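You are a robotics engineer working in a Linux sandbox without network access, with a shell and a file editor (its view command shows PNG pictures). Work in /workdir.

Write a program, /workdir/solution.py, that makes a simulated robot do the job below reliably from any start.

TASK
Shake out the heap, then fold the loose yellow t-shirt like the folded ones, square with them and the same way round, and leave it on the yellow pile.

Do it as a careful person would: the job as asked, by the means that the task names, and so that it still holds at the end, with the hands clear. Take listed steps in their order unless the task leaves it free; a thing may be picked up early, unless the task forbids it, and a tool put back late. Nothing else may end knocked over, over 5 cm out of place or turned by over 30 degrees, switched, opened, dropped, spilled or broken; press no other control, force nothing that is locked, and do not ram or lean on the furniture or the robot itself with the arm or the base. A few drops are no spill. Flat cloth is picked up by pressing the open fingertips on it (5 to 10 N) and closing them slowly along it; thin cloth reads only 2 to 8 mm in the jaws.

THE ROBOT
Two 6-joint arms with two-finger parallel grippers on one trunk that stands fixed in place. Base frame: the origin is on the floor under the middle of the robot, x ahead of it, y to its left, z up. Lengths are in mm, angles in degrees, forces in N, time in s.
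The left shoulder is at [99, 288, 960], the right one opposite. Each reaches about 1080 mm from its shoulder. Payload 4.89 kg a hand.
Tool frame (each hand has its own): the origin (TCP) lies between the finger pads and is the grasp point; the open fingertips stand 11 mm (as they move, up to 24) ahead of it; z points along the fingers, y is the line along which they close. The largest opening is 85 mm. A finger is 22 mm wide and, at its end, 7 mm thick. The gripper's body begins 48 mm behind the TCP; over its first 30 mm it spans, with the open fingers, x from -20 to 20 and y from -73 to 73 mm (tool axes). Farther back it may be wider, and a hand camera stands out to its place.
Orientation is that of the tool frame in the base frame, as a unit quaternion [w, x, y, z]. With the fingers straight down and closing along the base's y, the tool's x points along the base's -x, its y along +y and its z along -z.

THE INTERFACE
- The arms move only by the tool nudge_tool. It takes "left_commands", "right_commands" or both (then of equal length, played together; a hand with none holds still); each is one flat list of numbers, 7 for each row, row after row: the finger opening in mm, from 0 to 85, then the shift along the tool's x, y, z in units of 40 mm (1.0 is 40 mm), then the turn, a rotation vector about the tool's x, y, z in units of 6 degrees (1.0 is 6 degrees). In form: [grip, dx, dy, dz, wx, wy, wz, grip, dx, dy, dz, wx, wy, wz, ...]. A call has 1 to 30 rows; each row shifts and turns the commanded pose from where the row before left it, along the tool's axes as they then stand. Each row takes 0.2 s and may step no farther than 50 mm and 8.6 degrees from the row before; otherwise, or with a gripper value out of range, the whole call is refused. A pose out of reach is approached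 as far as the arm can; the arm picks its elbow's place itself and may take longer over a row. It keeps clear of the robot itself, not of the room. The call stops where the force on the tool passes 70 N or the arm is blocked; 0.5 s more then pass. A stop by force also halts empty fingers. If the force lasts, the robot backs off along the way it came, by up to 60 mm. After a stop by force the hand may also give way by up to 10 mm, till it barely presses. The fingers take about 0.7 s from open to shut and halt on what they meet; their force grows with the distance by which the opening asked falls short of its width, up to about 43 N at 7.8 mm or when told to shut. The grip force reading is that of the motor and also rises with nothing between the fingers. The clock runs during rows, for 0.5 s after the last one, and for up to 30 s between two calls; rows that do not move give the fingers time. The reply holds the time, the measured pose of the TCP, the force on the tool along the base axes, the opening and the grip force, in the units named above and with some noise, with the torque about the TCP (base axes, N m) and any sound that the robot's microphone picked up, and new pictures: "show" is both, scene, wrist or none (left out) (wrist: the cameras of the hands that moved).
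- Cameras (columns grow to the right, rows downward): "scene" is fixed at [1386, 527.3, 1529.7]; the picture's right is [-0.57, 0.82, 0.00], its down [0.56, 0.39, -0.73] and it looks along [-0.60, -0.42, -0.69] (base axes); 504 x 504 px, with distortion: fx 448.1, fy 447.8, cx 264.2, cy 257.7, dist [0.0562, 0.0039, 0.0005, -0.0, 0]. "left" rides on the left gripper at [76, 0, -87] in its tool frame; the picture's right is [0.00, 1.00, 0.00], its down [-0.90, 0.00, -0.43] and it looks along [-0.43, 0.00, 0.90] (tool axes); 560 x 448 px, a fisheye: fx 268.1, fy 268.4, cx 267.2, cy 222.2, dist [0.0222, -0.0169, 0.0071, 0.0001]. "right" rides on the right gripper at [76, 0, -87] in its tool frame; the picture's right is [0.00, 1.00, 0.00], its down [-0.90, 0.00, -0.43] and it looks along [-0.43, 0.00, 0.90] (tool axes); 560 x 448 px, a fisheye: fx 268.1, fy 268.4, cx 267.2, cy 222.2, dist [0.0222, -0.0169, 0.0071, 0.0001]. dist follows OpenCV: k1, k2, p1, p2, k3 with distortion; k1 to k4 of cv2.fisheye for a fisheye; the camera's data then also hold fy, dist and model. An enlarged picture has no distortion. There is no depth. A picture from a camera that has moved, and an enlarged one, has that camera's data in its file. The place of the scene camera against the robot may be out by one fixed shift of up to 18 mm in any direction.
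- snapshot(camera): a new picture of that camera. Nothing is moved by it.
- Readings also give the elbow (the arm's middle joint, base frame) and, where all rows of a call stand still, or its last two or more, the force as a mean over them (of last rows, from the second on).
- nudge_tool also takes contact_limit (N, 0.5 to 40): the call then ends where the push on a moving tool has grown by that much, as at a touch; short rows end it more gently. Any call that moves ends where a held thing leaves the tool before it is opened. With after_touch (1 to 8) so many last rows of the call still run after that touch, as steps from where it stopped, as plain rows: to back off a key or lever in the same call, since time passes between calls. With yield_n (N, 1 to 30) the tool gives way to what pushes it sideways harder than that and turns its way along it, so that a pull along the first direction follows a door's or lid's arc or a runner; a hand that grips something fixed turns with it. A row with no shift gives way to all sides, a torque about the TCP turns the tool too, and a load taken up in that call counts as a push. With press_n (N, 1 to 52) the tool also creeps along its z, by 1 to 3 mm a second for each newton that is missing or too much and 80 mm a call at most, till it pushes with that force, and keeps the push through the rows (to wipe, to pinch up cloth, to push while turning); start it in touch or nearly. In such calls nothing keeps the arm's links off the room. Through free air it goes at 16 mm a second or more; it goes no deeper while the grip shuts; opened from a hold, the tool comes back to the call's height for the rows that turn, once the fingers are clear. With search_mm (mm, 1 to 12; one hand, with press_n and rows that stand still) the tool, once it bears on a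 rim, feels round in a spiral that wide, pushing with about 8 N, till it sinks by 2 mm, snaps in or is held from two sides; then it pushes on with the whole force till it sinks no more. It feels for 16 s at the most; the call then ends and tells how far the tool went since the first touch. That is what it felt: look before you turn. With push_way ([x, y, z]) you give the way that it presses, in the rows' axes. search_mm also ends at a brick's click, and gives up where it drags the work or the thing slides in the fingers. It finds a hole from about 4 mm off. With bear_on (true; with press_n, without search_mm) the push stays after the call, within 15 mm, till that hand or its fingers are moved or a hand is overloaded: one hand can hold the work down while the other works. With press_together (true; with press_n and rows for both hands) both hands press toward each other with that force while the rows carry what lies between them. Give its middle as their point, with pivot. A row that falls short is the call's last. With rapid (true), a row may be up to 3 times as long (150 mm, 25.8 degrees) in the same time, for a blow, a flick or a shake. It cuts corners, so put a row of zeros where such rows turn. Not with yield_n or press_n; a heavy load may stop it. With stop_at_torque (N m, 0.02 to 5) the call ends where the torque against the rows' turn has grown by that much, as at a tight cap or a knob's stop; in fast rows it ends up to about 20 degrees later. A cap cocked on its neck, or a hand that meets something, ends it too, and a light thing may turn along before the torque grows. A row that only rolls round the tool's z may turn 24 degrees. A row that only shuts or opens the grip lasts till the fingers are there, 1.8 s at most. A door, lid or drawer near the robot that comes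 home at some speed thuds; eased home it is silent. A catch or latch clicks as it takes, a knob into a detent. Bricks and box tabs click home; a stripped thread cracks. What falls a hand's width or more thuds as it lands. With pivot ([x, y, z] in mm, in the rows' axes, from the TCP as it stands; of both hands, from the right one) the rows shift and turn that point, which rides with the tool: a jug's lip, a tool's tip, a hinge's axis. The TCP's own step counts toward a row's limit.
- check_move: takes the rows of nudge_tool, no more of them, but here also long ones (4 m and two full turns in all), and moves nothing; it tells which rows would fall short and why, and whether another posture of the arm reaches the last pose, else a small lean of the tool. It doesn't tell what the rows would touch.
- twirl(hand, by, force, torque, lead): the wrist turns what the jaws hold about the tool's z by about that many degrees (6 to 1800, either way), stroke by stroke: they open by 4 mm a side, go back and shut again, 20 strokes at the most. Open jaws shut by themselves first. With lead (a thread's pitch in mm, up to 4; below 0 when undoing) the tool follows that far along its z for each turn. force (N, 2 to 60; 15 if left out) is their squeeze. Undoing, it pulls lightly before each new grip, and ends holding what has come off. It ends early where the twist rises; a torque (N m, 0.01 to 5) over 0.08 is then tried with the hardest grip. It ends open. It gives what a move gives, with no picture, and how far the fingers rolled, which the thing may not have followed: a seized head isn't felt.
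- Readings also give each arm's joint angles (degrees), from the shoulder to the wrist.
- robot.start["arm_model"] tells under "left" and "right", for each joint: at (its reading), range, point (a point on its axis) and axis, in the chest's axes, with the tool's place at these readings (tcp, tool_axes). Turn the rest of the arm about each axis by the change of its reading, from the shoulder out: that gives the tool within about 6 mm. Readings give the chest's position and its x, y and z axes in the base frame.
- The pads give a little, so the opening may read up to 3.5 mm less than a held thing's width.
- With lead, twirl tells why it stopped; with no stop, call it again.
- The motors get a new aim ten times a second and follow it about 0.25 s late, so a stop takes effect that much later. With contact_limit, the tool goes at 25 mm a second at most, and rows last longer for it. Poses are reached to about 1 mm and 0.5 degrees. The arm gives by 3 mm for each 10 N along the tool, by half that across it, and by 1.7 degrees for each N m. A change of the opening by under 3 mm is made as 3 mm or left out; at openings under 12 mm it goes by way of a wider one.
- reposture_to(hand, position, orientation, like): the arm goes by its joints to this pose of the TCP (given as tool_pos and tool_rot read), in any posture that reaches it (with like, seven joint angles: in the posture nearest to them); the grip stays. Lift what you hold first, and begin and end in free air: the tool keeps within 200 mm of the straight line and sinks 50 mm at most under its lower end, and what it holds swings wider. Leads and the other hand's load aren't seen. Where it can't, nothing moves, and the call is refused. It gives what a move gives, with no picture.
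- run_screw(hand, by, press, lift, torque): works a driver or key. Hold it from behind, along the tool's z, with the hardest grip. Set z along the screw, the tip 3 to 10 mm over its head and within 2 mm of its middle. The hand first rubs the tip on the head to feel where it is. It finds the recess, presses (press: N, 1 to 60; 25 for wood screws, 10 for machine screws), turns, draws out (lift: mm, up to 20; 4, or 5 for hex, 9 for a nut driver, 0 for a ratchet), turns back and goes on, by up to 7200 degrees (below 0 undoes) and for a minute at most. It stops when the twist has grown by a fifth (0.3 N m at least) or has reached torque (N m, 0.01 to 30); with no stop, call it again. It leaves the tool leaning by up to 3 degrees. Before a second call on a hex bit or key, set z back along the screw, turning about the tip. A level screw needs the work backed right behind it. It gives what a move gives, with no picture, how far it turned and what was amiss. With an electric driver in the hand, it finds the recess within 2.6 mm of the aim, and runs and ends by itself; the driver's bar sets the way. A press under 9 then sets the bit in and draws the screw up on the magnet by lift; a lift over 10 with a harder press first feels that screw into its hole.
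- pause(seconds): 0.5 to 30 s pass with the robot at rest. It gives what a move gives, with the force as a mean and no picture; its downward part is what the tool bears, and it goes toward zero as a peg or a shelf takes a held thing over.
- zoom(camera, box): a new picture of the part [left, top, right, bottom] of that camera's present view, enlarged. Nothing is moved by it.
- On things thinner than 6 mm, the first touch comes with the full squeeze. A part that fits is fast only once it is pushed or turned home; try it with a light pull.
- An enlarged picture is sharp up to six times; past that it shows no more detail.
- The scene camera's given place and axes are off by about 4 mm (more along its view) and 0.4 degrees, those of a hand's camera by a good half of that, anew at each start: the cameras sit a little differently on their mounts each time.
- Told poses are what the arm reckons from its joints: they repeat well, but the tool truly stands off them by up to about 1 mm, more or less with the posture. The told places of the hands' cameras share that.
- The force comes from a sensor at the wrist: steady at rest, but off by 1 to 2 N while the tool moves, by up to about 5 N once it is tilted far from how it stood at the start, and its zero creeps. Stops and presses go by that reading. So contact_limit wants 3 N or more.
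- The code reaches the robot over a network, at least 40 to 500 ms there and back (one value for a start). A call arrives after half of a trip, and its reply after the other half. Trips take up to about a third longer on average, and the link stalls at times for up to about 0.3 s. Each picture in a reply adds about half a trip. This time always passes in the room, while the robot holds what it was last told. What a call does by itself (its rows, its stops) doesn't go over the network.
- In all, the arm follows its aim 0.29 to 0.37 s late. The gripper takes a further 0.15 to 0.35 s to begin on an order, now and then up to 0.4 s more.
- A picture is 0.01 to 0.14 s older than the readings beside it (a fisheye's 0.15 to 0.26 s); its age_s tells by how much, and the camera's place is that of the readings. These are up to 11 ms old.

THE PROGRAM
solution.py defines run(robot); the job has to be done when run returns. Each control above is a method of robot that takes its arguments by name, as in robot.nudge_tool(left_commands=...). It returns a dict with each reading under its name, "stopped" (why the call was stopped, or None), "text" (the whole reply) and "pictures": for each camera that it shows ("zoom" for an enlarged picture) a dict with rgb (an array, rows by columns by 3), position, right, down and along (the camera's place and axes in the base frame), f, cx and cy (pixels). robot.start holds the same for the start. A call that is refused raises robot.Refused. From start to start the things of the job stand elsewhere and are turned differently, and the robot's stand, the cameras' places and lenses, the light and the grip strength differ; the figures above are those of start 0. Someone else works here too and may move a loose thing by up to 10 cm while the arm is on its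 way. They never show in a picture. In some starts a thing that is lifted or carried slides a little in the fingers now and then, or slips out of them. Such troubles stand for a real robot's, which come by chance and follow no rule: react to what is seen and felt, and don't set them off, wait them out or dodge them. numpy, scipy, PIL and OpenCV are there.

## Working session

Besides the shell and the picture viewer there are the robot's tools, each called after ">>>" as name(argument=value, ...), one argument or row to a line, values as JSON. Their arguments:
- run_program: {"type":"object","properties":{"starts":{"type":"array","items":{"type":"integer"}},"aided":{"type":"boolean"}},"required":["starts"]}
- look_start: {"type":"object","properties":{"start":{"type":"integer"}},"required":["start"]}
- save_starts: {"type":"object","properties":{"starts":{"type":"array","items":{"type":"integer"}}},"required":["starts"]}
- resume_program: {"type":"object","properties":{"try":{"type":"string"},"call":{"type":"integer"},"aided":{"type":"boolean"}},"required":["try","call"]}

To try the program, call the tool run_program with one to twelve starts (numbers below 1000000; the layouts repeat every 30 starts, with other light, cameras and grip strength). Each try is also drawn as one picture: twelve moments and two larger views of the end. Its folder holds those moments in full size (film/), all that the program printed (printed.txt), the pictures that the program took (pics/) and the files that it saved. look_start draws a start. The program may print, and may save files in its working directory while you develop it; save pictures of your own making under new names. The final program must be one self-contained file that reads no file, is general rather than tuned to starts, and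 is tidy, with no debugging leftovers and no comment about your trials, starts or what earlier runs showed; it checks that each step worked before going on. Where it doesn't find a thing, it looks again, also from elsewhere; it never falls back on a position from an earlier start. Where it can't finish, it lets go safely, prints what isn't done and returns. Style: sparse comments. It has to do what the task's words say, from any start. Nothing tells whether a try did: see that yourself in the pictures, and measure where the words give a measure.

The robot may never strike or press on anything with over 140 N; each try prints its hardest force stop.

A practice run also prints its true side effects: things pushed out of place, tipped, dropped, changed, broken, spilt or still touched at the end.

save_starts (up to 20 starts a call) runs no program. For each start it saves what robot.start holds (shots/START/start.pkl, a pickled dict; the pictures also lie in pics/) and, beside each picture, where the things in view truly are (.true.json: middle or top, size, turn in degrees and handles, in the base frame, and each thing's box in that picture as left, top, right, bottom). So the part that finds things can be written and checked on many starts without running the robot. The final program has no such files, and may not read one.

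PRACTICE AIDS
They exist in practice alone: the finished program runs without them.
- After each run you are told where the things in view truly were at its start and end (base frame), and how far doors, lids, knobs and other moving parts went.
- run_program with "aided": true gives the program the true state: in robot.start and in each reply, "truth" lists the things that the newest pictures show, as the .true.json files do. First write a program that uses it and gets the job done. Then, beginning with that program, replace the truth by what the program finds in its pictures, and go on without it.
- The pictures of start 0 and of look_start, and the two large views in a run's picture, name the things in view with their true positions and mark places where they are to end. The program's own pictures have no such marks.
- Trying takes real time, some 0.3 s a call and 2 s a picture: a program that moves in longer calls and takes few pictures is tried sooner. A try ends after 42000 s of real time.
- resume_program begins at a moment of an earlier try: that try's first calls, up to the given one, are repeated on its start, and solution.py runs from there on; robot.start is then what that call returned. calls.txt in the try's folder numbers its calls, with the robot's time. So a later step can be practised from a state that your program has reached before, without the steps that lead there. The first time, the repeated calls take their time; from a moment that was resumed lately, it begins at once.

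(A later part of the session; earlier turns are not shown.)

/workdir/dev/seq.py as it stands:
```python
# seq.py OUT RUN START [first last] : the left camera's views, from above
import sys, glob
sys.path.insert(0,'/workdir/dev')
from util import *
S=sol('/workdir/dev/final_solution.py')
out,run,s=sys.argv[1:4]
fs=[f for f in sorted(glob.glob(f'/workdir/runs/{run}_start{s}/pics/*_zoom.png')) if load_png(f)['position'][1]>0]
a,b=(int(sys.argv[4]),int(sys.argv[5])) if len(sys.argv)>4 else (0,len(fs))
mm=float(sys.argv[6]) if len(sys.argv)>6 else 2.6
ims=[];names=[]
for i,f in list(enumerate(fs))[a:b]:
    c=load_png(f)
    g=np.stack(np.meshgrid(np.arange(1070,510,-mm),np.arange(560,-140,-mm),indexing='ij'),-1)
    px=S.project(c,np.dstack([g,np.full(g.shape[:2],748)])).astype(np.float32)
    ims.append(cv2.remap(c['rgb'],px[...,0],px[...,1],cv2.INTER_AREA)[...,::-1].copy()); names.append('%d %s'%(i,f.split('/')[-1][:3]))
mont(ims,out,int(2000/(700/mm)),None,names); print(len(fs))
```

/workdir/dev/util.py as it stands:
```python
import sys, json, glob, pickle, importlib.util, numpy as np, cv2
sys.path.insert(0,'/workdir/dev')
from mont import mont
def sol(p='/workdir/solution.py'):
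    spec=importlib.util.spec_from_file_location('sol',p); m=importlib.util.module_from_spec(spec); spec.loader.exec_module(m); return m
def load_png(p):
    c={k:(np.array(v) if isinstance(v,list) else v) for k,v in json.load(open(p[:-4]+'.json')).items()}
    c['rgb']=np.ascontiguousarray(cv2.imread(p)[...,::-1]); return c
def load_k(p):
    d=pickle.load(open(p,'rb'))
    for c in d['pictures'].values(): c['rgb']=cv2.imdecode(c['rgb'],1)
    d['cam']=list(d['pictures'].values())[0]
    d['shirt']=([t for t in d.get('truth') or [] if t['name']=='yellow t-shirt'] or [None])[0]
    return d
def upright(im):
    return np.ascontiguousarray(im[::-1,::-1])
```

```bash
cd /workdir && cat solution.py
```

```text
"""Shakes out the loose t-shirt, folds it like the others and lays it on their pile.

The shirt is taken up and laid down again till it lies flat on its face. Its sides are turned in, its shoulders
are turned over onto the hem, and it is carried to the pile by its fold. Each step is checked in a picture; after
a setback the shirt is shaken out and folded anew. Lengths are in mm and angles in degrees, in the base frame.
"""
from contextlib import suppress

import numpy as np
import cv2
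from scipy.ndimage import gaussian_filter1d
from scipy.spatial import cKDTree
from scipy.spatial.transform import Rotation

HANDS = ("left", "right")
ARM_BASE = {"left": np.array([60.0, 420.0, 960.0]), "right": np.array([60.0, -420.0, 960.0])}
DOWN = np.diag([-1.0, 1.0, -1.0])
Z, YAW, LEAN_X, LEAN_Y, GRIP = range(2, 7)
REACH = 803.0
CAMERA = np.array([76.0, 0.0, -87.0])
UP = np.array([0, 0, 1.0, 0, 0, 0, 0])


def norm(v):
    return float(np.linalg.norm(v))


def unit(v):
    return np.asarray(v, float) / (norm(v) + 1e-9)


def heading(deg):
    return np.array([np.cos(np.radians(deg)), np.sin(np.radians(deg))])


def azimuth(v):
    return float(np.degrees(np.arctan2(v[1], v[0])))


def across(v):
    return np.array([-v[1], v[0]])


def wrap(deg, period=360.0):
    return (deg + period / 2) % period - period / 2


# ---------------------------------------------------------------- arms

def pose(xy, z, yaw=0.0, lean=(0.0, 0.0), grip=85.0):
    """A pose is the TCP, a turn about the vertical, a lean of the fingers (degrees toward x and y) and an opening."""
    return np.array([xy[0], xy[1], z, yaw, lean[0], lean[1], grip], float)


def moved(q, xy=None, z=None, yaw=None, lean=None, grip=None):
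    q = q.copy()
    for where, value in ((slice(0, 2), xy), (Z, z), (YAW, yaw), (slice(4, 6), lean), (GRIP, grip)):
        if value is not None:
            q[where] = value
    return q


def frame(q):
    tilt = cv2.Rodrigues(np.radians([q[LEAN_Y], -q[LEAN_X], 0.0]))[0]
    return tilt @ cv2.Rodrigues(np.radians([0.0, 0.0, q[YAW]]))[0] @ DOWN


def pose_of(position, R, like):
    """The pose with these tool axes, its turn and its opening like those of another."""
    lean = unit(R[:2, 2]) * np.degrees(np.arccos(np.clip(-R[2, 2], -1, 1)))
    rest = frame(pose((0, 0), 0, 0, lean)).T @ R
    return pose(position, position[2], like[YAW] + wrap(-azimuth(rest[:2, 0]) - like[YAW]), lean, like[GRIP])


def turn_between(A, B):
    return np.degrees(cv2.Rodrigues(A.T @ B)[0].ravel())


def tip_length(opening):
    return float(np.interp(opening, [0, 20, 40, 60, 85], [23.3, 23.7, 22.0, 18.3, 10.3]))


def arm_shape(hand, q):
    """Stretch of the arm from shoulder to wrist, the angle of the first wrist joint, and the arm's middle line."""
    R = frame(q)
    z, base = R[:, 2], ARM_BASE[hand]
    w = q[:3] - 242 * z - base
    az = np.arctan2(w[1], w[0]) + np.sign(base[1]) * np.arcsin(min(1.0, 133.3 / np.hypot(w[0], w[1])))
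    e = np.array([np.cos(az), np.sin(az), 0.0])
    a = unit([-z[2] * e[0], -z[2] * e[1], z[0] * e[0] + z[1] * e[1]])
    w4 = w - 99.7 * a
    u, v = w4 @ e, w4[2]
    stretch = np.hypot(u, v)
    rise = np.arctan2(v, u) + np.arccos(np.clip((stretch**2 + 425**2 - 392**2) / (850 * stretch), -1, 1))
    elbow = 425 * (np.cos(rise) * e + [0, 0, np.sin(rise)])
    line = [q[:3], w + base, w4 + base, u * e + [0, 0, v] + base, elbow + base]
    bend = np.arctan2(u - elbow @ e, v - elbow[2]) % (2 * np.pi) + np.arctan2(a[2], a @ e)
    return stretch, np.degrees(bend), np.array(line)


def within_reach(hand, q, limit=REACH):
    """The pose, leant outward as far as it takes to reach it."""
    out = unit(q[:2] - ARM_BASE[hand][:2])
    q = q.copy()
    while arm_shape(hand, q)[0] > limit and q[4:6] @ out < 88:
        q[4:6] += out
    return q


def tips_at(hand, xy, z, yaw, lean=(0.0, 0.0), grip=0.0):
    """The pose that has the fingertips over xy and the lower one on the level z."""
    q = pose(xy, z, yaw, lean, grip)
    for again in (True, True, True, False):
        R = frame(q)
        q[:3] = [*xy, z + (grip / 2 + 3) * abs(R[2, 1]) + 10.5 * abs(R[2, 0])] - tip_length(grip) * R[:, 2]
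        if again:
            q = within_reach(hand, q)
    return q


def tips(q):
    return q[:3] + tip_length(q[GRIP]) * frame(q)[:, 2]


def pinch_pose(hand, xy, z, closing, opening=60.0, least_tilt=0, most_tilt=32, strict=1.0):
    """Both fingertips on the level z at xy, closing as nearly along the given direction as reach allows."""
    best = None
    radial = azimuth(np.asarray(xy) - ARM_BASE[hand][:2])
    for yaw in azimuth(closing) + np.arange(-360, 361, 7.5):
        if abs(yaw - radial) > 110:
            continue
        cost = strict * abs(wrap(yaw + 90 - azimuth(closing), 180)) + 0.2 * abs(yaw - radial)
        for tilt in range(least_tilt, most_tilt + 1 if abs(yaw - radial) < 60 else 1, 4):
            if best is not None and cost + 0.8 * tilt >= best[0]:
                break
            q = pose(xy, z + 10.5 * np.sin(np.radians(tilt)), yaw, tilt * heading(yaw), opening)
            q[:3] -= tip_length(opening) * frame(q)[:, 2]
            if arm_shape(hand, q)[0] <= REACH - 3:
                best = (cost + 0.8 * tilt, q)
                break
    return None if best is None else best[1]


def arms_gap(poses):
    """About how far the two arms are apart."""
    balls = []
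    for h in HANDS:
        line = arm_shape(h, poses[h])[2]
        line[0] += 0.25 * (line[1] - line[0])
        offset = line[2] - line[3]
        line = np.vstack([line, line[4] + offset, ARM_BASE[h] + offset])
        links = [np.c_[np.linspace(a, b, 8), np.full(8, r)] for a, b, r in zip(line, line[1:], (55, 58, 58, 50, 70, 60))]
        balls.append(np.vstack([*links, [*(poses[h][:3] + frame(poses[h]) @ CAMERA), 28]]))
    a, b = balls[0][:, None], balls[1][None]
    return float((np.linalg.norm(a[..., :3] - b[..., :3], axis=2) - a[..., 3] - b[..., 3]).min())


class Setback(Exception):
    """A step did not work; the shirt has to be shaken out and folded again."""


def require(good, otherwise):
    if not good:
        raise Setback(otherwise)


class Arms:
    """Turns key poses into rows and keeps track of the commanded poses."""

    def __init__(self, robot):
        self.robot = robot
        self.state = robot.start
        self.at = {h: self.measured(h, pose((0, 0), 0)) for h in HANDS}

    def measured(self, hand, like):
        w, x, y, z = self.state[hand + "_tool_rot"]
        return pose_of(self.state[hand + "_tool_pos"], Rotation.from_quat([x, y, z, w]).as_matrix(), like)

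    def gap(self, hand):
        return self.state[hand + "_finger_gap"]

    def force(self, hand):
        return np.array(self.state[hand + "_ft_force"])

    def path(self, keys):
        """Rows through the keys; a key maps hands to poses and may set its own "step" or least number of "rows"."""
        now = dict(self.at)
        rows = []
        for key in keys:
            a, b = now, {h: key.get(h, now[h]) for h in HANDS}
            longest = key.get("step", 48)
            most_turn = 8.3 if longest <= 49 else 16.0

            def between(s):
                return {h: within_reach(h, moved(a[h] + s * (b[h] - a[h]), grip=b[h][GRIP])) if h in key else a[h]
                        for h in HANDS}

            def size(p, q):
                return max(max(norm(q[h][:3] - p[h][:3]) / longest,
                               norm(turn_between(frame(p[h]), frame(q[h]))) / most_turn) for h in HANDS)

            ends = between(1.0)
            n = int(np.ceil(max(key.get("rows", 1), size(a, ends), *(abs(b[h][YAW] - a[h][YAW]) / most_turn for h in HANDS))))
            todo, s0, last = list(np.arange(n, 0, -1) / n), 0.0, a
            while todo:
                row = between(todo[-1])
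                if size(last, row) > 1.02 and todo[-1] - s0 > 1e-3:
                    todo.append((s0 + todo[-1]) / 2)
                else:
                    rows.append(row)
                    s0, last = todo.pop(), row
            now = last
        return rows

    def play(self, rows, **options):
        """Runs up to 30 rows in one call, and gives the number of them that were done."""
        commands, rapid = {}, False
        for h in HANDS:
            if all(row[h] is self.at[h] for row in rows):
                continue
            q, flat = self.at[h], []
            for row in rows:
                R = frame(q)
                shift, turn = R.T @ (row[h][:3] - q[:3]), turn_between(R, frame(row[h]))
                rapid |= norm(shift) > 49.9 or norm(turn) > 8.55
                flat += [row[h][GRIP], *(shift / 40), *(turn / 6)]
                q = row[h]
            commands[h] = [float(v) for v in flat]
        if rapid:
            options["rapid"] = True
        self.state = self.robot.nudge_tool(**{h + "_commands": c for h, c in commands.items()}, **options)
        off = [max(norm(row[h][:3] - self.state[h + "_tool_pos"]) for h in commands) for row in rows]
        cut = self.state["stopped"] or off[-1] > 25
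        done = int(np.argmin(off)) if cut else len(rows)
        self.at = dict(rows[min(done, len(rows) - 1)])
        for h in commands:
            seen = self.measured(h, self.at[h])
            seen[Z] -= 0.45 * max(self.force(h)[2], 0) * ("press_n" in options)
            if cut or "press_n" in options or (not rapid and norm(seen[:3] - self.at[h][:3]) > 2.5):
                self.at[h] = seen
        return done

    def go(self, *keys, **options):
        """Goes through the keys, and takes the way up again where a call ends early without a hard touch."""
        rows, stops = self.path(keys), 0
        while rows:
            done = self.play(rows[:30], **options)
            if done < len(rows[:30]):
                if "contact_limit" in options:
                    return
                stops += 1
                if stops > 2 or max(norm(self.force(h)) for h in HANDS) > 40:
                    raise Setback("an arm was held up")
                rest = [{**{h: q for h, q in row.items() if any(h in key for key in keys)}, "step": 48} for row in rows[done:]]
                rows = self.path(rest)
            else:
                rows = rows[30:]


# ---------------------------------------------------------------- seeing

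TABLE, EDGE, PILE_TOP = 740.0, 595.0, 788.0
CELL = 2.0
CORNER = np.array([420.0, -560.0])
GRID = CORNER + CELL * np.stack(np.meshgrid(np.arange(420), np.arange(660), indexing="ij"), -1)
ON_TABLE = GRID[..., 0] > EDGE


def cell(xy):
    return (np.asarray(xy, float) - CORNER) / CELL


def disc(radius):
    n = 2 * int(round(radius / CELL)) + 1
    return cv2.getStructuringElement(cv2.MORPH_ELLIPSE, (n, n))


def project(cam, pts):
    d = np.asarray(pts, float) - cam["position"]
    scale = cam["f"] / np.maximum(d @ cam["along"], 1e-3)
    return np.stack([cam["cx"] + scale * (d @ cam["right"]), cam["cy"] + scale * (d @ cam["down"])], -1)


def from_above(cam, z):
    """The picture as it falls on the level plane z, over GRID, and which cells it covers."""
    px = project(cam, np.dstack([GRID, np.full(GRID.shape[:2], z)])).astype(np.float32)
    rows, cols = cam["rgb"].shape[:2]
    seen = (px[..., 0] > 1) & (px[..., 0] < cols - 2) & (px[..., 1] > 1) & (px[..., 1] < rows - 2)
    return cv2.remap(cam["rgb"], px[..., 0], px[..., 1], cv2.INTER_LINEAR).astype(np.float32), seen


def local_mean(values, where, reach=50.0):
    """Smooth field through the values at the chosen cells."""
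    w = where.astype(np.float32)
    small = cv2.resize(np.dstack([values * w[..., None], w]), None, fx=0.1, fy=0.1, interpolation=cv2.INTER_AREA)
    sigma = reach / CELL / 10
    small = cv2.GaussianBlur(small, (0, 0), sigma) + 0.02 * cv2.GaussianBlur(small, (0, 0), 4 * sigma) + 1e-4 * small.mean((0, 1))
    return cv2.resize(small[..., :-1] / (small[..., -1:] + 1e-12), where.shape[::-1])


def yellow_cells(top, seen):
    """Cells that are much yellower than the wood round them; a sheen bleaches cloth but keeps its hue."""
    top = cv2.GaussianBlur(top, (3, 3), 0)
    r, g, b = np.moveaxis(top, -1, 0)
    table = seen & (GRID[..., 0] > 610) & (GRID[..., 0] < 1300) & (GRID[..., 1] < 600)
    chroma = g - b
    usual = max(np.percentile(chroma[table & (g > 60)], 40), 8.0)
    near_cloth = cv2.dilate((chroma > 1.3 * usual + 14).astype(np.uint8), disc(16)) > 0
    R, G, B = np.moveaxis(local_mean(top, table & ~near_cloth & (r - b > 0.5 * usual) & (g > 60)), -1, 0)
    hue_gain = chroma / (np.maximum(r - b, 0) + 15) - (G - B) / (np.maximum(R - B, 0) + 15)
    strong = (chroma > 1.3 * (G - B) + 14) | ((chroma / (g + 10) > 1.5 * (G - B) / (G + 10) + 0.12) & (hue_gain > 0.08))
    pale = (hue_gain > 0.07) & (g > 1.12 * G) & (chroma > 0.7 * (G - B))
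    bleached = (g > np.minimum(1.3 * G, 250)) & (g > 1.1 * G) & (chroma > 3) & table
    bleached = cv2.morphologyEx((bleached | strong | pale).astype(np.uint8), cv2.MORPH_OPEN, disc(8)) > 0
    return seen & (strong | pale | bleached)


def blobs(mask, least=3000.0):
    """Filled connected regions, largest first."""
    mask = cv2.morphologyEx(mask.astype(np.uint8), cv2.MORPH_OPEN, disc(2))
    outlines = cv2.findContours(mask, cv2.RETR_EXTERNAL, cv2.CHAIN_APPROX_NONE)[0]
    outlines = sorted((c for c in outlines if cv2.contourArea(c) * CELL**2 > least), key=cv2.contourArea, reverse=True)
    return [cv2.drawContours(np.zeros_like(mask), [c], -1, 1, -1) > 0 for c in outlines]


def outline(mask):
    c = max(cv2.findContours(mask.astype(np.uint8), cv2.RETR_EXTERNAL, cv2.CHAIN_APPROX_NONE)[0], key=len)
    return CORNER + CELL * c[:, 0, ::-1]


def tip_grasp(mask, tip, inset=24.0):
    """A point a little inside a tip of the outline, and the way the tip points."""
    pts = GRID[mask]
    out = unit(tip - pts[np.linalg.norm(pts - tip, axis=1) < 50].mean(0))
    return tip - inset * out, out


def evenly(ring, step=5.0):
    """Evenly spaced points along a closed line, with their outward normals."""
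    ring = np.asarray(ring, float)
    if np.sum(ring[:, 0] * np.roll(ring[:, 1], -1) - ring[:, 1] * np.roll(ring[:, 0], -1)) < 0:
        ring = ring[::-1]
    ring = np.vstack([ring, ring[:1]])
    way = np.r_[0, np.cumsum(np.linalg.norm(np.diff(ring, axis=0), axis=1))]
    at = np.linspace(0, way[-1], int(way[-1] / step), endpoint=False)
    pts = np.stack([np.interp(at, way, c) for c in ring.T], -1)
    along = gaussian_filter1d(pts, 1.0, axis=0, order=1, mode="wrap")
    return pts, along[:, ::-1] * [1, -1] / (np.linalg.norm(along, axis=1, keepdims=True) + 1e-9)


def border(mask):
    pts, normals = evenly(gaussian_filter1d(outline(mask), 1.0, axis=0, mode="wrap"))
    on_table = pts[:, 0] > EDGE
    return (pts + normals * CELL / 2)[on_table], normals[on_table]


class Pattern:
    """An outline, given by its halves as (along, across); along runs from the lower edge to the collar."""

    def __init__(self, half, other=None):
        self.ring = np.vstack([half, np.array(other or half)[-2:0:-1] * [1.0, -1.0]])
        self.pts, self.normals = evenly(self.ring)
< truncated lines 363-845 >
...0 * UP for h, q in slack.items()}]

    def spread(self):
        """Shakes the shirt out till it lies flat on its face, with the collar toward the robot."""
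        last, stroked = None, []
        for turn in range(HOLDS + 1):
            mask = self.look()
            fit, place = best_fit(SHIRT, mask), self.work_place()
            known, opening = fit.score > 370, 60 if turn < 2 else 45
            sleeves = [sleeve_tip(fit, s) for s in (1, -1)]
            reach = min(0 if p is None else abs(fit.local(p)[1]) for p in sleeves)
            if known and fit.filled > 0.75 and abs(wrap(fit.angle - 176)) < 20:
                if find_print(self.top, mask, fit.at(PRINT)) is not None:
                    last = self.draw_out(mask, [p for p in sleeves[::-1] if p is not None], 45) and "trail"
                    continue
                body = [w for along in (60, 120, 180) for w in width_at(fit, along).values()]
                shoulder = min(width_at(fit, 370).values())
                if min(body) > 140 and max(body) < 178 and shoulder > 114 and norm(fit.origin - place.origin) < 50:
                    shirt = self.locate(mask, fit, 1)
                    cuffs = [s for s in (1, -1) if s not in stroked and underarm(shirt, s) < 33]
                    if cuffs:
                        self.stroke_cuff(shirt, cuffs[0])
                        stroked.append(cuffs[0])
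                        continue
                    if reach > (205 if last == "smooth" else 226):
                        return fit
                    if reach > 189 and last != "smooth":
                        self.smooth_sleeves(shirt)
                        last = "smooth"
                        continue
            if turn == HOLDS:
                break
            stroked = []
            hem = known and last not in ("hem", "smooth", "trail") and self.by_hem(fit)
            arms = known and last != "sleeves" and self.tip_pair(mask, sleeves)
            farthest = last == "trail" and self.by_ends(mask, opening)
            corner = last == "ends" and self.by_corner(mask)
            if hem:
                last = self.shake_and_lay(hem, 420, 25, place.at((27, 143)), place.angle - 180, False, True) and "hem"
            elif arms:
                last = self.shake_and_lay(arms, 320, 70, (935, 0)) and "sleeves"
            elif farthest:
                last = self.shake_and_lay(farthest, 300, 130, (910, 0)) and "ends"
            elif corner:
                last = self.shake_and_lay(corner, 400, 130, (960, 0)) and "corner"
            else:
                points, leftward = sharp_tips(mask), False
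                if last in ("ends", "sleeves", "corner"):
                    points = sorted(points[:4], key=lambda p: p[0])
                    leftward = points[0][1] > GRID[mask][:, 1].mean()
                last = self.draw_out(mask, points, opening, leftward) and "trail"
        raise Setback("the shirt would not lie flat")

    # ------------------------------------------------------------ folding

    def sleeve_plans(self, shirt, side, width):
        """Ways to take a sleeve: the pinch, its goal, and the hand's lean there."""
        pts = mirrored(shirt.local(GRID[shirt.mask & ON_TABLE]), side)
        pts = pts[(pts[:, 0] > 245) & (pts[:, 0] < 365)]
        if not np.any(pts[:, 1] > 150):
            raise Setback("a sleeve was not found")
        for inward, closing in ((26, -5), (26, -35), (42, -35)) if side > 0 else ((26, 30), (42, 30), (56, 30)):
            u = pts[:, 1].max() - inward
            patch = np.array([np.median(pts[np.abs(pts[:, 1] - u) < 6, 0]), u])
            goal = np.array([patch[0] + (7 if side > 0 else 2), 2 * (width + (35 if side > 0 else 40)) - u])
            for tilt in (20, 28, 36):
                q = pinch_pose("right", shirt.at(mirrored(patch, side)), TABLE, heading(shirt.angle + side * closing), 42, tilt, 36)
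                if q is not None:
                    yield q, shirt.at(mirrored(goal, side)), q[4:6] if side < 0 else min(tilt + 8, 36) * heading(50)

    def side_plan(self, shirt, side, width, inset, opening):
        """The pinches at one side's lower corner and sleeve, and the keys that turn it over."""
        along = max(ends(shirt.mask, shirt)[0] + 28, (shirt.origin[0] - 990) * (side > 0))
        corner = width_at(shirt, along)[side] - inset
        left = pinch_pose("left", shirt.at(mirrored((along, corner), side)), TABLE, shirt.axes[1], opening, most_tilt=36, strict=3)
        if left is None:
            return None, None
        travel = (90 if side > 0 else 78) - 2.8 * (inset - 12)
        hem = turn_over("left", left, shirt.at(mirrored((along, corner - travel), side)), left[4:6])
        for right, goal, lean in self.sleeve_plans(shirt, side, width):
            grips = {"left": left, "right": right}
            rows = [dict(zip(HANDS, row)) for row in zip(hem, turn_over("right", right, goal, lean, 80))]
            if apart(grips) and apart(rows[-1]) and min(map(arms_gap, rows)) > 14:
                return grips, rows
        return None, None

    def locate(self, mask, near, side):
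        """The line from the middle of the hem to the middle of the collar."""
        fit = best_fit(SHIRT if side > 0 else ONE_SIDE_IN, mask, near.angle + np.arange(-16, 17, 4))
        widths = width_at(fit, 50)
        hem = fit.at((0, np.mean([s * (widths[s] - HEM[1]) for s in {side, -1}])))
        collar = find_collar(mask, fit)
        if collar is None:
            collar = fit.at((424, 0))
        shirt = Place(collar - 424 * unit(collar - hem), azimuth(collar - hem))
        shirt.mask = mask
        return shirt

    def fold_side(self, shirt, side):
        bite = (12, 42)
        for _ in range(3):
            shirt = self.locate(self.look(), shirt, side)
            width = HALF_WIDTH if side > 0 else np.clip(2 * HALF_WIDTH - width_at(shirt, 330)[1], HALF_WIDTH - 6, HALF_WIDTH + 6)
            grips, rows = self.side_plan(shirt, side, width, *bite)
            if grips is None:
                goal = Place((min(shirt.origin[0], 992), max(shirt.origin[1], 150) if side > 0 else 135), 178)
                points = ((300, -100), (300, 100)) if side > 0 else ((50, 50), (320, 50))
                self.slide(shirt, goal, dict(zip(HANDS, points)), 50)
            elif self.pinch(grips):
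                self.next = [{h: self.arms.at[h] + 5 * UP for h in HANDS}, *rows, *self.let_go(rows[-1], 42)]
                return shirt
            else:
                bite = (24, 60)
        raise Setback("a side would not turn over")

    def place_strip(self, strip):
        """The shirt with both sides folded in, once its shoulders stand over the table's edge, and where to fold it."""
        length = 0
        for _ in range(4):
            mask = self.look(8)
            strip = Band(mask, strip, 40, 370)
            strip.origin = strip.at((ends(mask, strip)[0], 0))
            collar = find_collar(mask, strip)
            if collar is not None:
                length = max(length, strip.local(collar)[0])
            short = (strip.origin[0] - EDGE) / -strip.axes[0][0] - 379
            require(74 < strip.half_width(340) < 99 and strip.sticks_out() < 20 and abs(short) < 110, "the sides do not lie straight")
            if -10 < short < 8:
                # A rolled hem shortens the strip; the half with the collar still needs its full length.
                return strip, FOLD + np.clip(0.6 * ((length or STRIP) - STRIP), -12, 6)
            shift, press_at = (short + 10, 345 - 0.3 * short) if short > 0 else (short - 3, 100)
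            self.slide(strip, Place(strip.at((shift, 0)), strip.angle), {"left": (press_at, 0)})
        raise Setback("the shirt would not slide")

    def clamp(self, spots, angle, lean, lift=0, toe=(0, 0)):
        """Takes cloth that stands over the table's edge by its faces; lets go again unless both hands hold some."""
        A = self.arms

        def at(back, z, grip):
            return edgewise({h: xy - back * heading(angle) for h, xy in spots.items()}, TABLE + z, angle, lean, grip, toe)

        A.go(at(50, 40, 85), at(50, -44 + lift, 85), {**at(0, -44 + lift, 85), "rows": 2})
        closing = [at(0, -18, 85), *(at(0, lift - grip / 6, grip) for grip in (68, 51, 34, 17))]
        A.go(*closing, {**at(0, lift + 2, 0), "rows": 4})
        if not self.holding(spots):
            self.next = [*closing[::-1], at(60, -30, 85), at(60, 90, 85)]
        return self.holding(spots)

    def fold_half(self, strip, fold):
        """Draws the strip nearer by its shoulders and turns them over onto the hem."""
        A = self.arms
        angle = wrap(strip.angle - 180)
        way = heading(angle)
        half = max(strip.half_width(390) - 16, 70)
        spots = {h: strip.at((0, -SIDE[h] * half)) for h in HANDS}
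        along = max((xy[0] - EDGE + 10) / way[0] for xy in spots.values())
        spots = {h: xy - along * way for h, xy in spots.items()}
        if not self.clamp(spots, angle, 64):
            raise Setback("the shoulders were missed")
        drag = strip.at((fold, 0))[0] - (EDGE - 40)
        flap = along - fold

        def held(on, z, lean):
            return edgewise({h: xy + on * way for h, xy in spots.items()}, z, angle, lean)

        rows = [held(2 * flap * on - drag, TABLE + 28 + flap * up, np.interp(on, (0, 0.5, 0.9), (40, 0, -35))) for on, up in arc(14)]
        A.go(held(-20, TABLE + 60, 50), held(flap - drag - 115, TABLE + 148, 25), *rows[4:])
        self.next = self.let_go(rows[-1], 30, 60 * way)
        return Place(strip.at((fold + drag, 0)), angle)

    def place_packet(self, packet):
        """The folded shirt, from the middle of its fold, once that stands over the table's edge."""
        for _ in range(3):
            mask = self.look(16)
            packet = Band(mask, Place(packet.at((ends(mask, packet, 70)[0], 0)), packet.angle), 20, 165)
            packet.origin = packet.at((ends(mask, packet, 70)[0], 0))
            spot = find_print(self.top, mask, packet.at(PRINT - (211, 0)))
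            require(spot is not None, "the front does not lie on top")
            packet.extra, aside = packet.local(spot) - PRINT + (211, 0)
            require(abs(packet.extra + 2) < 26 - self.margin and abs(aside) < 20 - self.margin, "the collar does not lie in the middle")
            require(76 < packet.half_width(130) < 100 and packet.sticks_out() < 15 - self.margin, "the folded shirt is not square")
            short = max(packet.at((0, s * 70))[0] for s in (1, -1)) - (EDGE - 39)
            if short < 16:
                return packet
            self.slide(packet, Place(packet.at((-short - 6, 0)), packet.angle), {"left": (65 + 0.25 * short, 0)})
        raise Setback("the folded shirt would not slide")

    def stack(self, packet):
        """Carries the folded shirt by the corners of its fold and draws it onto the pile."""
        A = self.arms
        half = np.clip(packet.half_width(30) - 18, 62, 76)
        deep = min(34, *((EDGE - 13 - packet.at((0, s * half))[0]) / packet.axes[0][0] for s in (1, -1)))

        def held(place, on, z, lean, grip=0.0):
            return edgewise({h: place.at((deep + on, SIDE[h] * half)) for h in HANDS}, z, wrap(place.angle), lean, grip, TOE)

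        if not self.clamp({h: packet.at((deep, SIDE[h] * half)) for h in HANDS}, packet.angle, 58, 10, TOE):
            raise Setback("the fold was missed")
        goal = Place(self.pile.at((222 - 0.3 * packet.extra, 0)), wrap(self.pile.angle))
        slant = np.interp(goal.angle, (0, 20), (74, 60))
        stretch = {on: arm_shape("left", held(goal, on, PILE_TOP + 210, slant)["left"])[0] for on in range(120, 225, 5)}
        far = max((on for on in stretch if stretch[on] < REACH - 6), default=120)
        A.go(held(packet, 25, TABLE + 100, 58), held(packet, 110, TABLE + 210, 58), held(packet, 130, PILE_TOP + 230, 58))
        if not self.holding(HANDS):
            down = held(packet, 200, TABLE + 60, 40)
            self.next = [down, *self.let_go(down, 60, -60 * packet.axes[0])]
            raise Setback("the folded shirt slipped")
        self.stacked = True
        laying = ((far, 220, slant), (far, 190, slant), (60, 80, 64), (20, 30, 60), (0, 16, 45))
        A.go(*(held(goal, on, PILE_TOP + up, lean) for on, up, lean in laying))
        opened, *away = (held(goal, on, PILE_TOP + up, 45, 32) for on, up in ((0, 13), (-45, 13), (-50, 110)))
        A.go({**opened, "rows": 4}, *away, {"left": LOOK, "right": self.over_pile()})

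    def pile_outline(self, z):
        top, seen = from_above(self.picture("right"), z)
        found = blobs(yellow_cells(top, seen), 20000)
        if not found:
            raise Setback("the pile was not found")
        return top, found[0], self.pile.local(outline(found[0])) - (325.5, 0)

    def check_pile(self):
        top, mask, edge = self.pile_outline(PILE_TOP + 14)
        spot, limit = find_print(top, mask, self.pile.at(PRINT)), 25 - self.margin
        require(spot is not None, "the front does not lie on top")
        require(np.all(np.abs(self.pile.local(spot) - PRINT) < (limit + 5, limit - 4)), "the collar does not lie in the middle")
        require(np.all(np.abs(edge) < PILE_SIZE / 2 + limit), "the edges do not match the pile's")
        require(np.all(np.ptp(edge, axis=0) < PILE_SIZE + limit), "the size does not match the pile's")
        require(Band(mask, self.pile, 235, 395).sticks_out() < 15 - self.margin, "something sticks out")
        # Seen at a slant, cloth that stands up seems to reach beyond the pile.
        angle = wrap(self.pile.angle)
        self.arms.go({"right": pose(self.pile.at((200, 0)), 985, angle, 40 * heading(angle))})
        beyond = self.pile_outline(PILE_TOP + 42)[2][:, 0].max() - edge[:, 0].max()
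        require(beyond < 0, "the collar stands up")

    def take_off_pile(self):
        for spot in ((290, -40), (340, 30), (250, 0)):
            q = pinch_pose("right", self.pile.at(spot), PILE_TOP + 8, self.pile.axes[1])
            if q is not None and self.pinch({"right": q}):
                self.trail("right", True)
                self.stacked = False
                return

    def attempt(self, margin):
        self.margin = margin
        if self.stacked:
            self.take_off_pile()
        shirt = self.spread()
        for side in (1, -1):
            shirt = self.fold_side(shirt, side)
        self.stack(self.place_packet(self.fold_half(*self.place_strip(shirt))))
        self.check_pile()


def run(robot):
    job = Job(robot)
    for margin in MARGINS:
        try:
            job.attempt(margin)
            return
        except (Setback, robot.Refused, ValueError) as error:
            print("Setback:", error)
            job.clear_hands()
        if job.arms.state["time"] > TIME_LIMIT:
            break
    print("Not done:", "the shirt lies on the pile, but not neatly." if job.stacked else "the shirt is not folded and on the pile.")
```

```bash
cd /workdir && cmp solution.py dev/final_031.py && echo same; ls runs | tail -14; for s in 32 33 34 35 38 40 43 45 53 57 60 107; do echo "== $s"; cat runs/031_start$s/printed.txt; done; ls runs/031_start53; python dev/seq.py view/q53.png 031 53; python dev/seq.py view/q60.png 031 60
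```

```text
same
029_start36
030_start39
031_start107
031_start32
031_start33
031_start34
031_start35
031_start38
031_start40
031_start43
031_start45
031_start53
031_start57
031_start60
== 32
== 33
== 34
== 35
== 38
== 40
== 43
== 45
== 53
== 57
== 60
Setback: the sides do not lie straight
== 107
calls.txt
film
film.png
pics
printed.txt
solution.py
20
24
```

```bash
cd /workdir && sed -n 360,620p solution.py
```

```text
    def __init__(self, half, other=None):
        self.ring = np.vstack([half, np.array(other or half)[-2:0:-1] * [1.0, -1.0]])
        self.pts, self.normals = evenly(self.ring)
        bend = 1 - np.linalg.norm(gaussian_filter1d(self.normals, 6, axis=0, mode="wrap"), axis=1)
        self.weights = 0.5 + np.minimum(12 * bend, 1.0)


class Place:
    """Where a shirt lies: the middle of its hem and the way to its collar."""

    def __init__(self, origin, angle):
        self.origin, self.angle = np.asarray(origin, float), angle

    @property
    def axes(self):
        return np.array([heading(self.angle), heading(self.angle + 90)])

    def at(self, local):
        return self.origin + np.asarray(local, float) @ self.axes

    def local(self, xy):
        return (xy - self.origin) @ self.axes.T


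class Fit(Place):
    """A pattern laid on an outline so that as much as possible of the two coincides."""

    def __init__(self, pattern, mask, edge, origin, angle):
        super().__init__(origin, angle)
        self.pattern, self.mask = pattern, mask
        pts, normals = edge
        tree = cKDTree(np.c_[pts, 14 * normals])
        for slack in (12, 9, 7, 5, 5, 4, 4):
            P, N = self.at(pattern.pts), self.at(pattern.normals) - self.origin
            dist, k = tree.query(np.c_[P, 14 * N])
            w = pattern.weights * np.exp(-(dist / (1.6 * slack)) ** 2)
            arm = P - P.mean(0)
            J = np.c_[N, (arm[:, 0] * N[:, 1] - arm[:, 1] * N[:, 0]) / 200]
            step = np.linalg.solve(J.T @ (J * w[:, None]) + 0.3 * np.eye(3), J.T @ (w * np.sum((pts[k] - P) * N, 1)))
            self.origin = self.origin + step[:2] + step[2] / 200 * across(self.origin - P.mean(0))
            self.angle += np.degrees(step[2] / 200)
        self.dist = dist
        ring = np.round(cell(self.at(pattern.ring))[:, ::-1]).astype(np.int32)
        inside = (cv2.fillPoly(np.zeros(mask.shape, np.uint8), [ring], 1) > 0) & ON_TABLE
        self.filled = (mask & inside).sum() / max(inside.sum(), 1)
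        self.outside = (mask & ON_TABLE & ~inside).sum() * CELL**2
        self.score = 5 * np.sum(pattern.weights * np.exp(-(dist / 8) ** 2)) - self.outside / 50

    def shows(self, local, radius, slack=11.0):
        """The share of the pattern's edge near this point that the outline follows."""
        return float(np.mean(self.dist[np.linalg.norm(self.pattern.pts - local, axis=1) < radius] < slack))


class Band(Place):
    """Cloth with two straight sides, found near a given place; what sticks out is left aside."""

    def __init__(self, mask, near, start, stop):
        super().__init__(near.origin, near.angle)
        self.mask = mask
        for _ in range(2):
            self.lines = {side: self.side_line(side, start, stop) for side in (1, -1)}
            slope, offset = (self.lines[1] - self.lines[-1]) / 2
            self.origin, self.angle = self.at((0, offset)), self.angle + np.degrees(np.arctan(slope))
        self.line = (self.lines[1] + self.lines[-1]) / 2

    def side_line(self, side, start, stop):
        pts = self.local(GRID[self.mask])
        cuts = [(v, pts[np.abs(pts[:, 0] - v) < 4, 1]) for v in np.arange(start, stop, 10)]
        reached = [(v, np.max(side * cut)) for v, cut in cuts if len(cut)]
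        if len(reached) < 0.7 * len(cuts):
            raise Setback("the shirt does not lie as it was left")
        v, u = np.array(reached).T
        lines = [np.polyfit(v[[i, j]], u[[i, j]], 1) for i in range(len(v)) for j in range(i + 4, len(v))]
        off = [u - np.polyval(line, v) for line in lines]
        best = min(off, key=lambda d: np.sum(np.clip(d, -20, 7) ** 2))
        return np.polyfit(v[np.abs(best) < 7], u[np.abs(best) < 7], 1)

    def half_width(self, along):
        return float(np.polyval(self.line, along))

    def sticks_out(self):
        """How far the outline reaches beyond the sides."""
        edge = outline(self.mask)
        v, u = self.local(edge[edge[:, 0] > EDGE + 15]).T
        return float(np.max(np.abs(u) - np.polyval(self.line, v)))


def ends(mask, place, within=40):
    """Where the cloth begins and ends along the middle of a place."""
    v, u = place.local(GRID[mask]).T
    if not np.any(np.abs(u) < within):
        raise Setback("the shirt does not lie as it was left")
    return np.percentile(v[np.abs(u) < within], (0.3, 99.7))


def find_print(top, mask, near):
    """The middle of the chest print, a disc much less yellow than the cloth round it, or None."""
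    _, g, b = np.moveaxis(top, -1, 0)
    inner = cv2.erode(mask.astype(np.uint8), disc(4)).astype(np.float32)
    layers = np.dstack([inner * (g - b) / (g + 10), inner])
    inside, gap, whole = (cv2.filter2D(layers, -1, disc(r).astype(np.float32)) for r in (38, 44, 58))
    middle, ring = (sums[..., 0] / (sums[..., 1] + 1) for sums in (inside, whole - gap))
    allowed = (inside[..., 1] > 0.9 * disc(38).sum()) & (np.linalg.norm(GRID - near, axis=2) < 46)
    contrast = allowed * (1 - middle / np.maximum(ring, 0.02))
    return GRID.reshape(-1, 2)[contrast.argmax()] if contrast.max() > 0.44 else None


def sleeve_edge(shirt, side):
    """A point on the straightest stretch of a sleeve's outer edge, and that stretch's slant."""
    pts = shirt.local(outline(shirt.mask & ON_TABLE)) * [1, side]
    pts = pts[(pts[:, 0] > 215) & (pts[:, 0] < 345) & (pts[:, 1] > 0)]
    if not len(pts):
        raise Setback("a sleeve was not found")
    runs = []
    for slant in range(0, 41, 4):
        on, out = pts @ heading(slant), pts @ heading(slant + 90)
        run = out > out.max() - 7
        at = max(on[run].max() - 32, np.median(on[run]))
        runs.append((np.exp(-((out - out.max()) / 6) ** 2).sum(), slant, at * heading(slant) + np.median(out[run]) * heading(slant + 90)))
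    return max(runs, key=lambda r: r[0])[:0:-1]


def underarm(shirt, side):
    """How far a sleeve's lower corner stands out from the body; little if its end lies turned back."""
    pts = shirt.local(outline(shirt.mask & ON_TABLE)) * [1, side]
    body = np.median(pts[(pts[:, 0] > 185) & (pts[:, 0] < 225) & (pts[:, 1] > 0), 1])
    arm = pts[(pts[:, 0] > 215) & (pts[:, 1] > body + 9)]
    return arm[arm[:, 0] < arm[:, 0].min() + 16, 1].max() - body if len(arm) else 0.0


def best_fit(pattern, mask, angles=range(0, 360, 4), tries=8):
    """Votes for where the pattern lies at each angle, and refines the likeliest."""
    edge = pts, normals = border(mask)
    low, size = pts.mean(0) - 640, 160
    peaks = []
    for angle in angles:
        axes = np.array([heading(angle), heading(angle + 90)])
        i, j = np.nonzero(normals @ (pattern.normals @ axes).T > 0.97)
        spot = np.clip((pts[i] - pattern.pts[j] @ axes - low) / 8, 0, size - 1).astype(int)
        votes = np.bincount(spot @ [size, 1], pattern.weights[j], size * size).reshape(size, size)
        votes = cv2.GaussianBlur(votes, (3, 3), 0)
        peaks.append((votes.max(), angle, low + 8 * (np.array(np.unravel_index(votes.argmax(), votes.shape)) + 0.5)))
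    chosen = []
    for _, angle, origin in sorted(peaks, key=lambda p: -p[0]):
        if len(chosen) < tries and all(abs(wrap(angle - a)) > 10 or norm(origin - o) > 70 for o, a in chosen):
            chosen.append((origin, angle))
    return max((Fit(pattern, mask, edge, *c) for c in chosen), key=lambda f: f.score)


NECK = [(429, 62), (440, 53), (428, 28), (424, 0)]
OPEN_SIDE = [(0, 0), (0, 163), (249, 160), (233, 202), (321, 254), (370, 184), (392, 136), *NECK]
FOLDED_SIDE = [(0, 0), (0, 90), (412, 93), *NECK]
SHIRT, ONE_SIDE_IN = Pattern(OPEN_SIDE), Pattern(FOLDED_SIDE, OPEN_SIDE)
FOLDED = Pattern([(211, 0), (215, 80), (225, 91), (412, 93), *NECK])


def find_collar(mask, near):
    """The middle of the neckline, where the outline shows it close to the expected place, or None."""
    pts, normals = evenly(gaussian_filter1d(outline(mask), 1.0, axis=0, mode="wrap"), 2.0)
    tree = cKDTree(np.c_[pts, 12 * normals])
    part = SHIRT.pts[:, 0] > 418
    P, N = near.at(SHIRT.pts[part]), SHIRT.normals[part] @ near.axes
    shifts = np.stack(np.meshgrid(np.arange(-30, 31, 2), np.arange(-36, 37, 2)), -1).reshape(-1, 1, 2)
    dist = tree.query(np.concatenate([P + shifts, np.broadcast_to(12 * N, (len(shifts), *N.shape))], -1))[0]
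    match = np.exp(-(dist / 7) ** 2).mean(1)
    found = near.at((424, 0)) + shifts[match.argmax(), 0]
    return found if match.max() > (0.5 if found[0] > EDGE - 14 else 0.62) else None


# ---------------------------------------------------------------- the job

SIDE = {"left": 1, "right": -1}
LOOK = pose((765, 200), 1170)
ASIDE = pose((700, 520), 1100)
HEM, SLEEVE, PRINT = np.array([0, 162.0]), np.array([321, 254.0]), np.array([306, 0.0])
CUFF, PILE_SIZE = np.array([324, 225.0]), np.array([229, 189.0])
STRIP, FOLD, HALF_WIDTH, TOE = 416.0, 214.0, 84.0, (25, 10)
HOLDS, TIME_LIMIT = 20, 800
# How far inside the tolerances each attempt has to end: the first ones are held to more.
MARGINS = (5, 3, 1, 0, 0)


def mirrored(local, side):
    return np.asarray(local, float) * [1, side]


def snap(mask, xy, out, reach):
    """The outermost point of the outline near xy."""
    d = outline(mask & ON_TABLE) - xy
    d = d[np.linalg.norm(d, axis=1) < reach]
    return xy + d[np.argmax(d @ out - 0.2 * np.abs(d @ across(out)))] if len(d) else None


def sleeve_tip(fit, side):
    return snap(fit.mask, fit.at(mirrored(SLEEVE, side)), side * fit.axes[1], 115)


def sharp_tips(mask):
    edge = outline(mask)
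    edge = edge[edge[:, 0] > EDGE]
    k = disc(45).astype(np.float32)
    fill = cv2.filter2D(mask.astype(np.float32), -1, k / k.sum())[tuple(cell(edge).astype(int).T)]
    found = []
    for p in edge[np.argsort(fill)]:
        if len(found) < 8 and all(norm(p - q) > 70 for q in found):
            found.append(p)
    return found


def width_at(fit, along):
    """Where the cloth ends on either side, across the fitted pattern."""
    pts = fit.local(GRID[fit.mask])
    pts = pts[np.abs(pts[:, 0] - along) < 8, 1]
    return {1: pts.max(), -1: -pts.min()} if len(pts) else {1: 0.0, -1: 0.0}


def apart(grips):
    return all(arms_gap({h: q + z * UP for h, q in grips.items()}) > 14 for z in (0, 70))


def arc(n):
    """Advance (0 to 1) and height (in half advances) of a point that turns a flap over without pulling at it."""
    t = np.linspace(0, 1, n + 1)[1:]
    return zip((t + (1 - np.cos(np.pi * t)) / 2) / 2, (1 - np.abs(2 * t - 1) + np.sin(np.pi * t)) / 2)


def turn_over(hand, q, goal, lean, rise=0):
    """Poses that take a pinched point over to its goal."""
    start = tips(q)[:2]
    height = max(norm(goal - start) / 2, rise)
    return [tips_at(hand, start + on * (goal - start), TABLE + 4 + 10 * on + height * up, q[YAW], q[4:6] + on * (lean - q[4:6]))
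            for on, up in arc(12)]


def edgewise(spots, z, angle, lean, grip=0.0, toe=(0, 0)):
    """Poses with one finger over the other, the tip of the lower one at the spot, and the camera on the outer side."""
    for lean in np.arange(lean, min(lean, 0) - 1, -2):
        poses = {}
        for h, inward in zip(HANDS, toe):
            q = pose(spots[h], z, angle - 90 * SIDE[h], lean * heading(angle), grip)
            q = pose_of(q[:3], frame(q) @ cv2.Rodrigues(np.radians([0.0, -inward, 0.0]))[0], q)
            for _ in range(3):
                R = frame(q)
                q[:3] = [*spots[h], z] - tip_length(grip) * R[:, 2] + SIDE[h] * grip / 2 * R[:, 1]
                q = poses[h] = within_reach(h, q)
        if all(stretch > 160 and bend < 264 for stretch, bend, _ in (arm_shape(h, q) for h, q in poses.items())):
            break
    return poses


class Job:
    def __init__(self, robot):
        self.robot, self.arms = robot, Arms(robot)
        self.pile, self.top, self.next, self.stacked, self.margin = None, None, [], False, 0

    # ------------------------------------------------------------ looking

    def picture(self, hand):
        box = [90, 10, 445, 300] if hand == "left" else [130, 0, 405, 250]
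        return self.robot.zoom(camera=hand, box=box)["pictures"]["zoom"]
```

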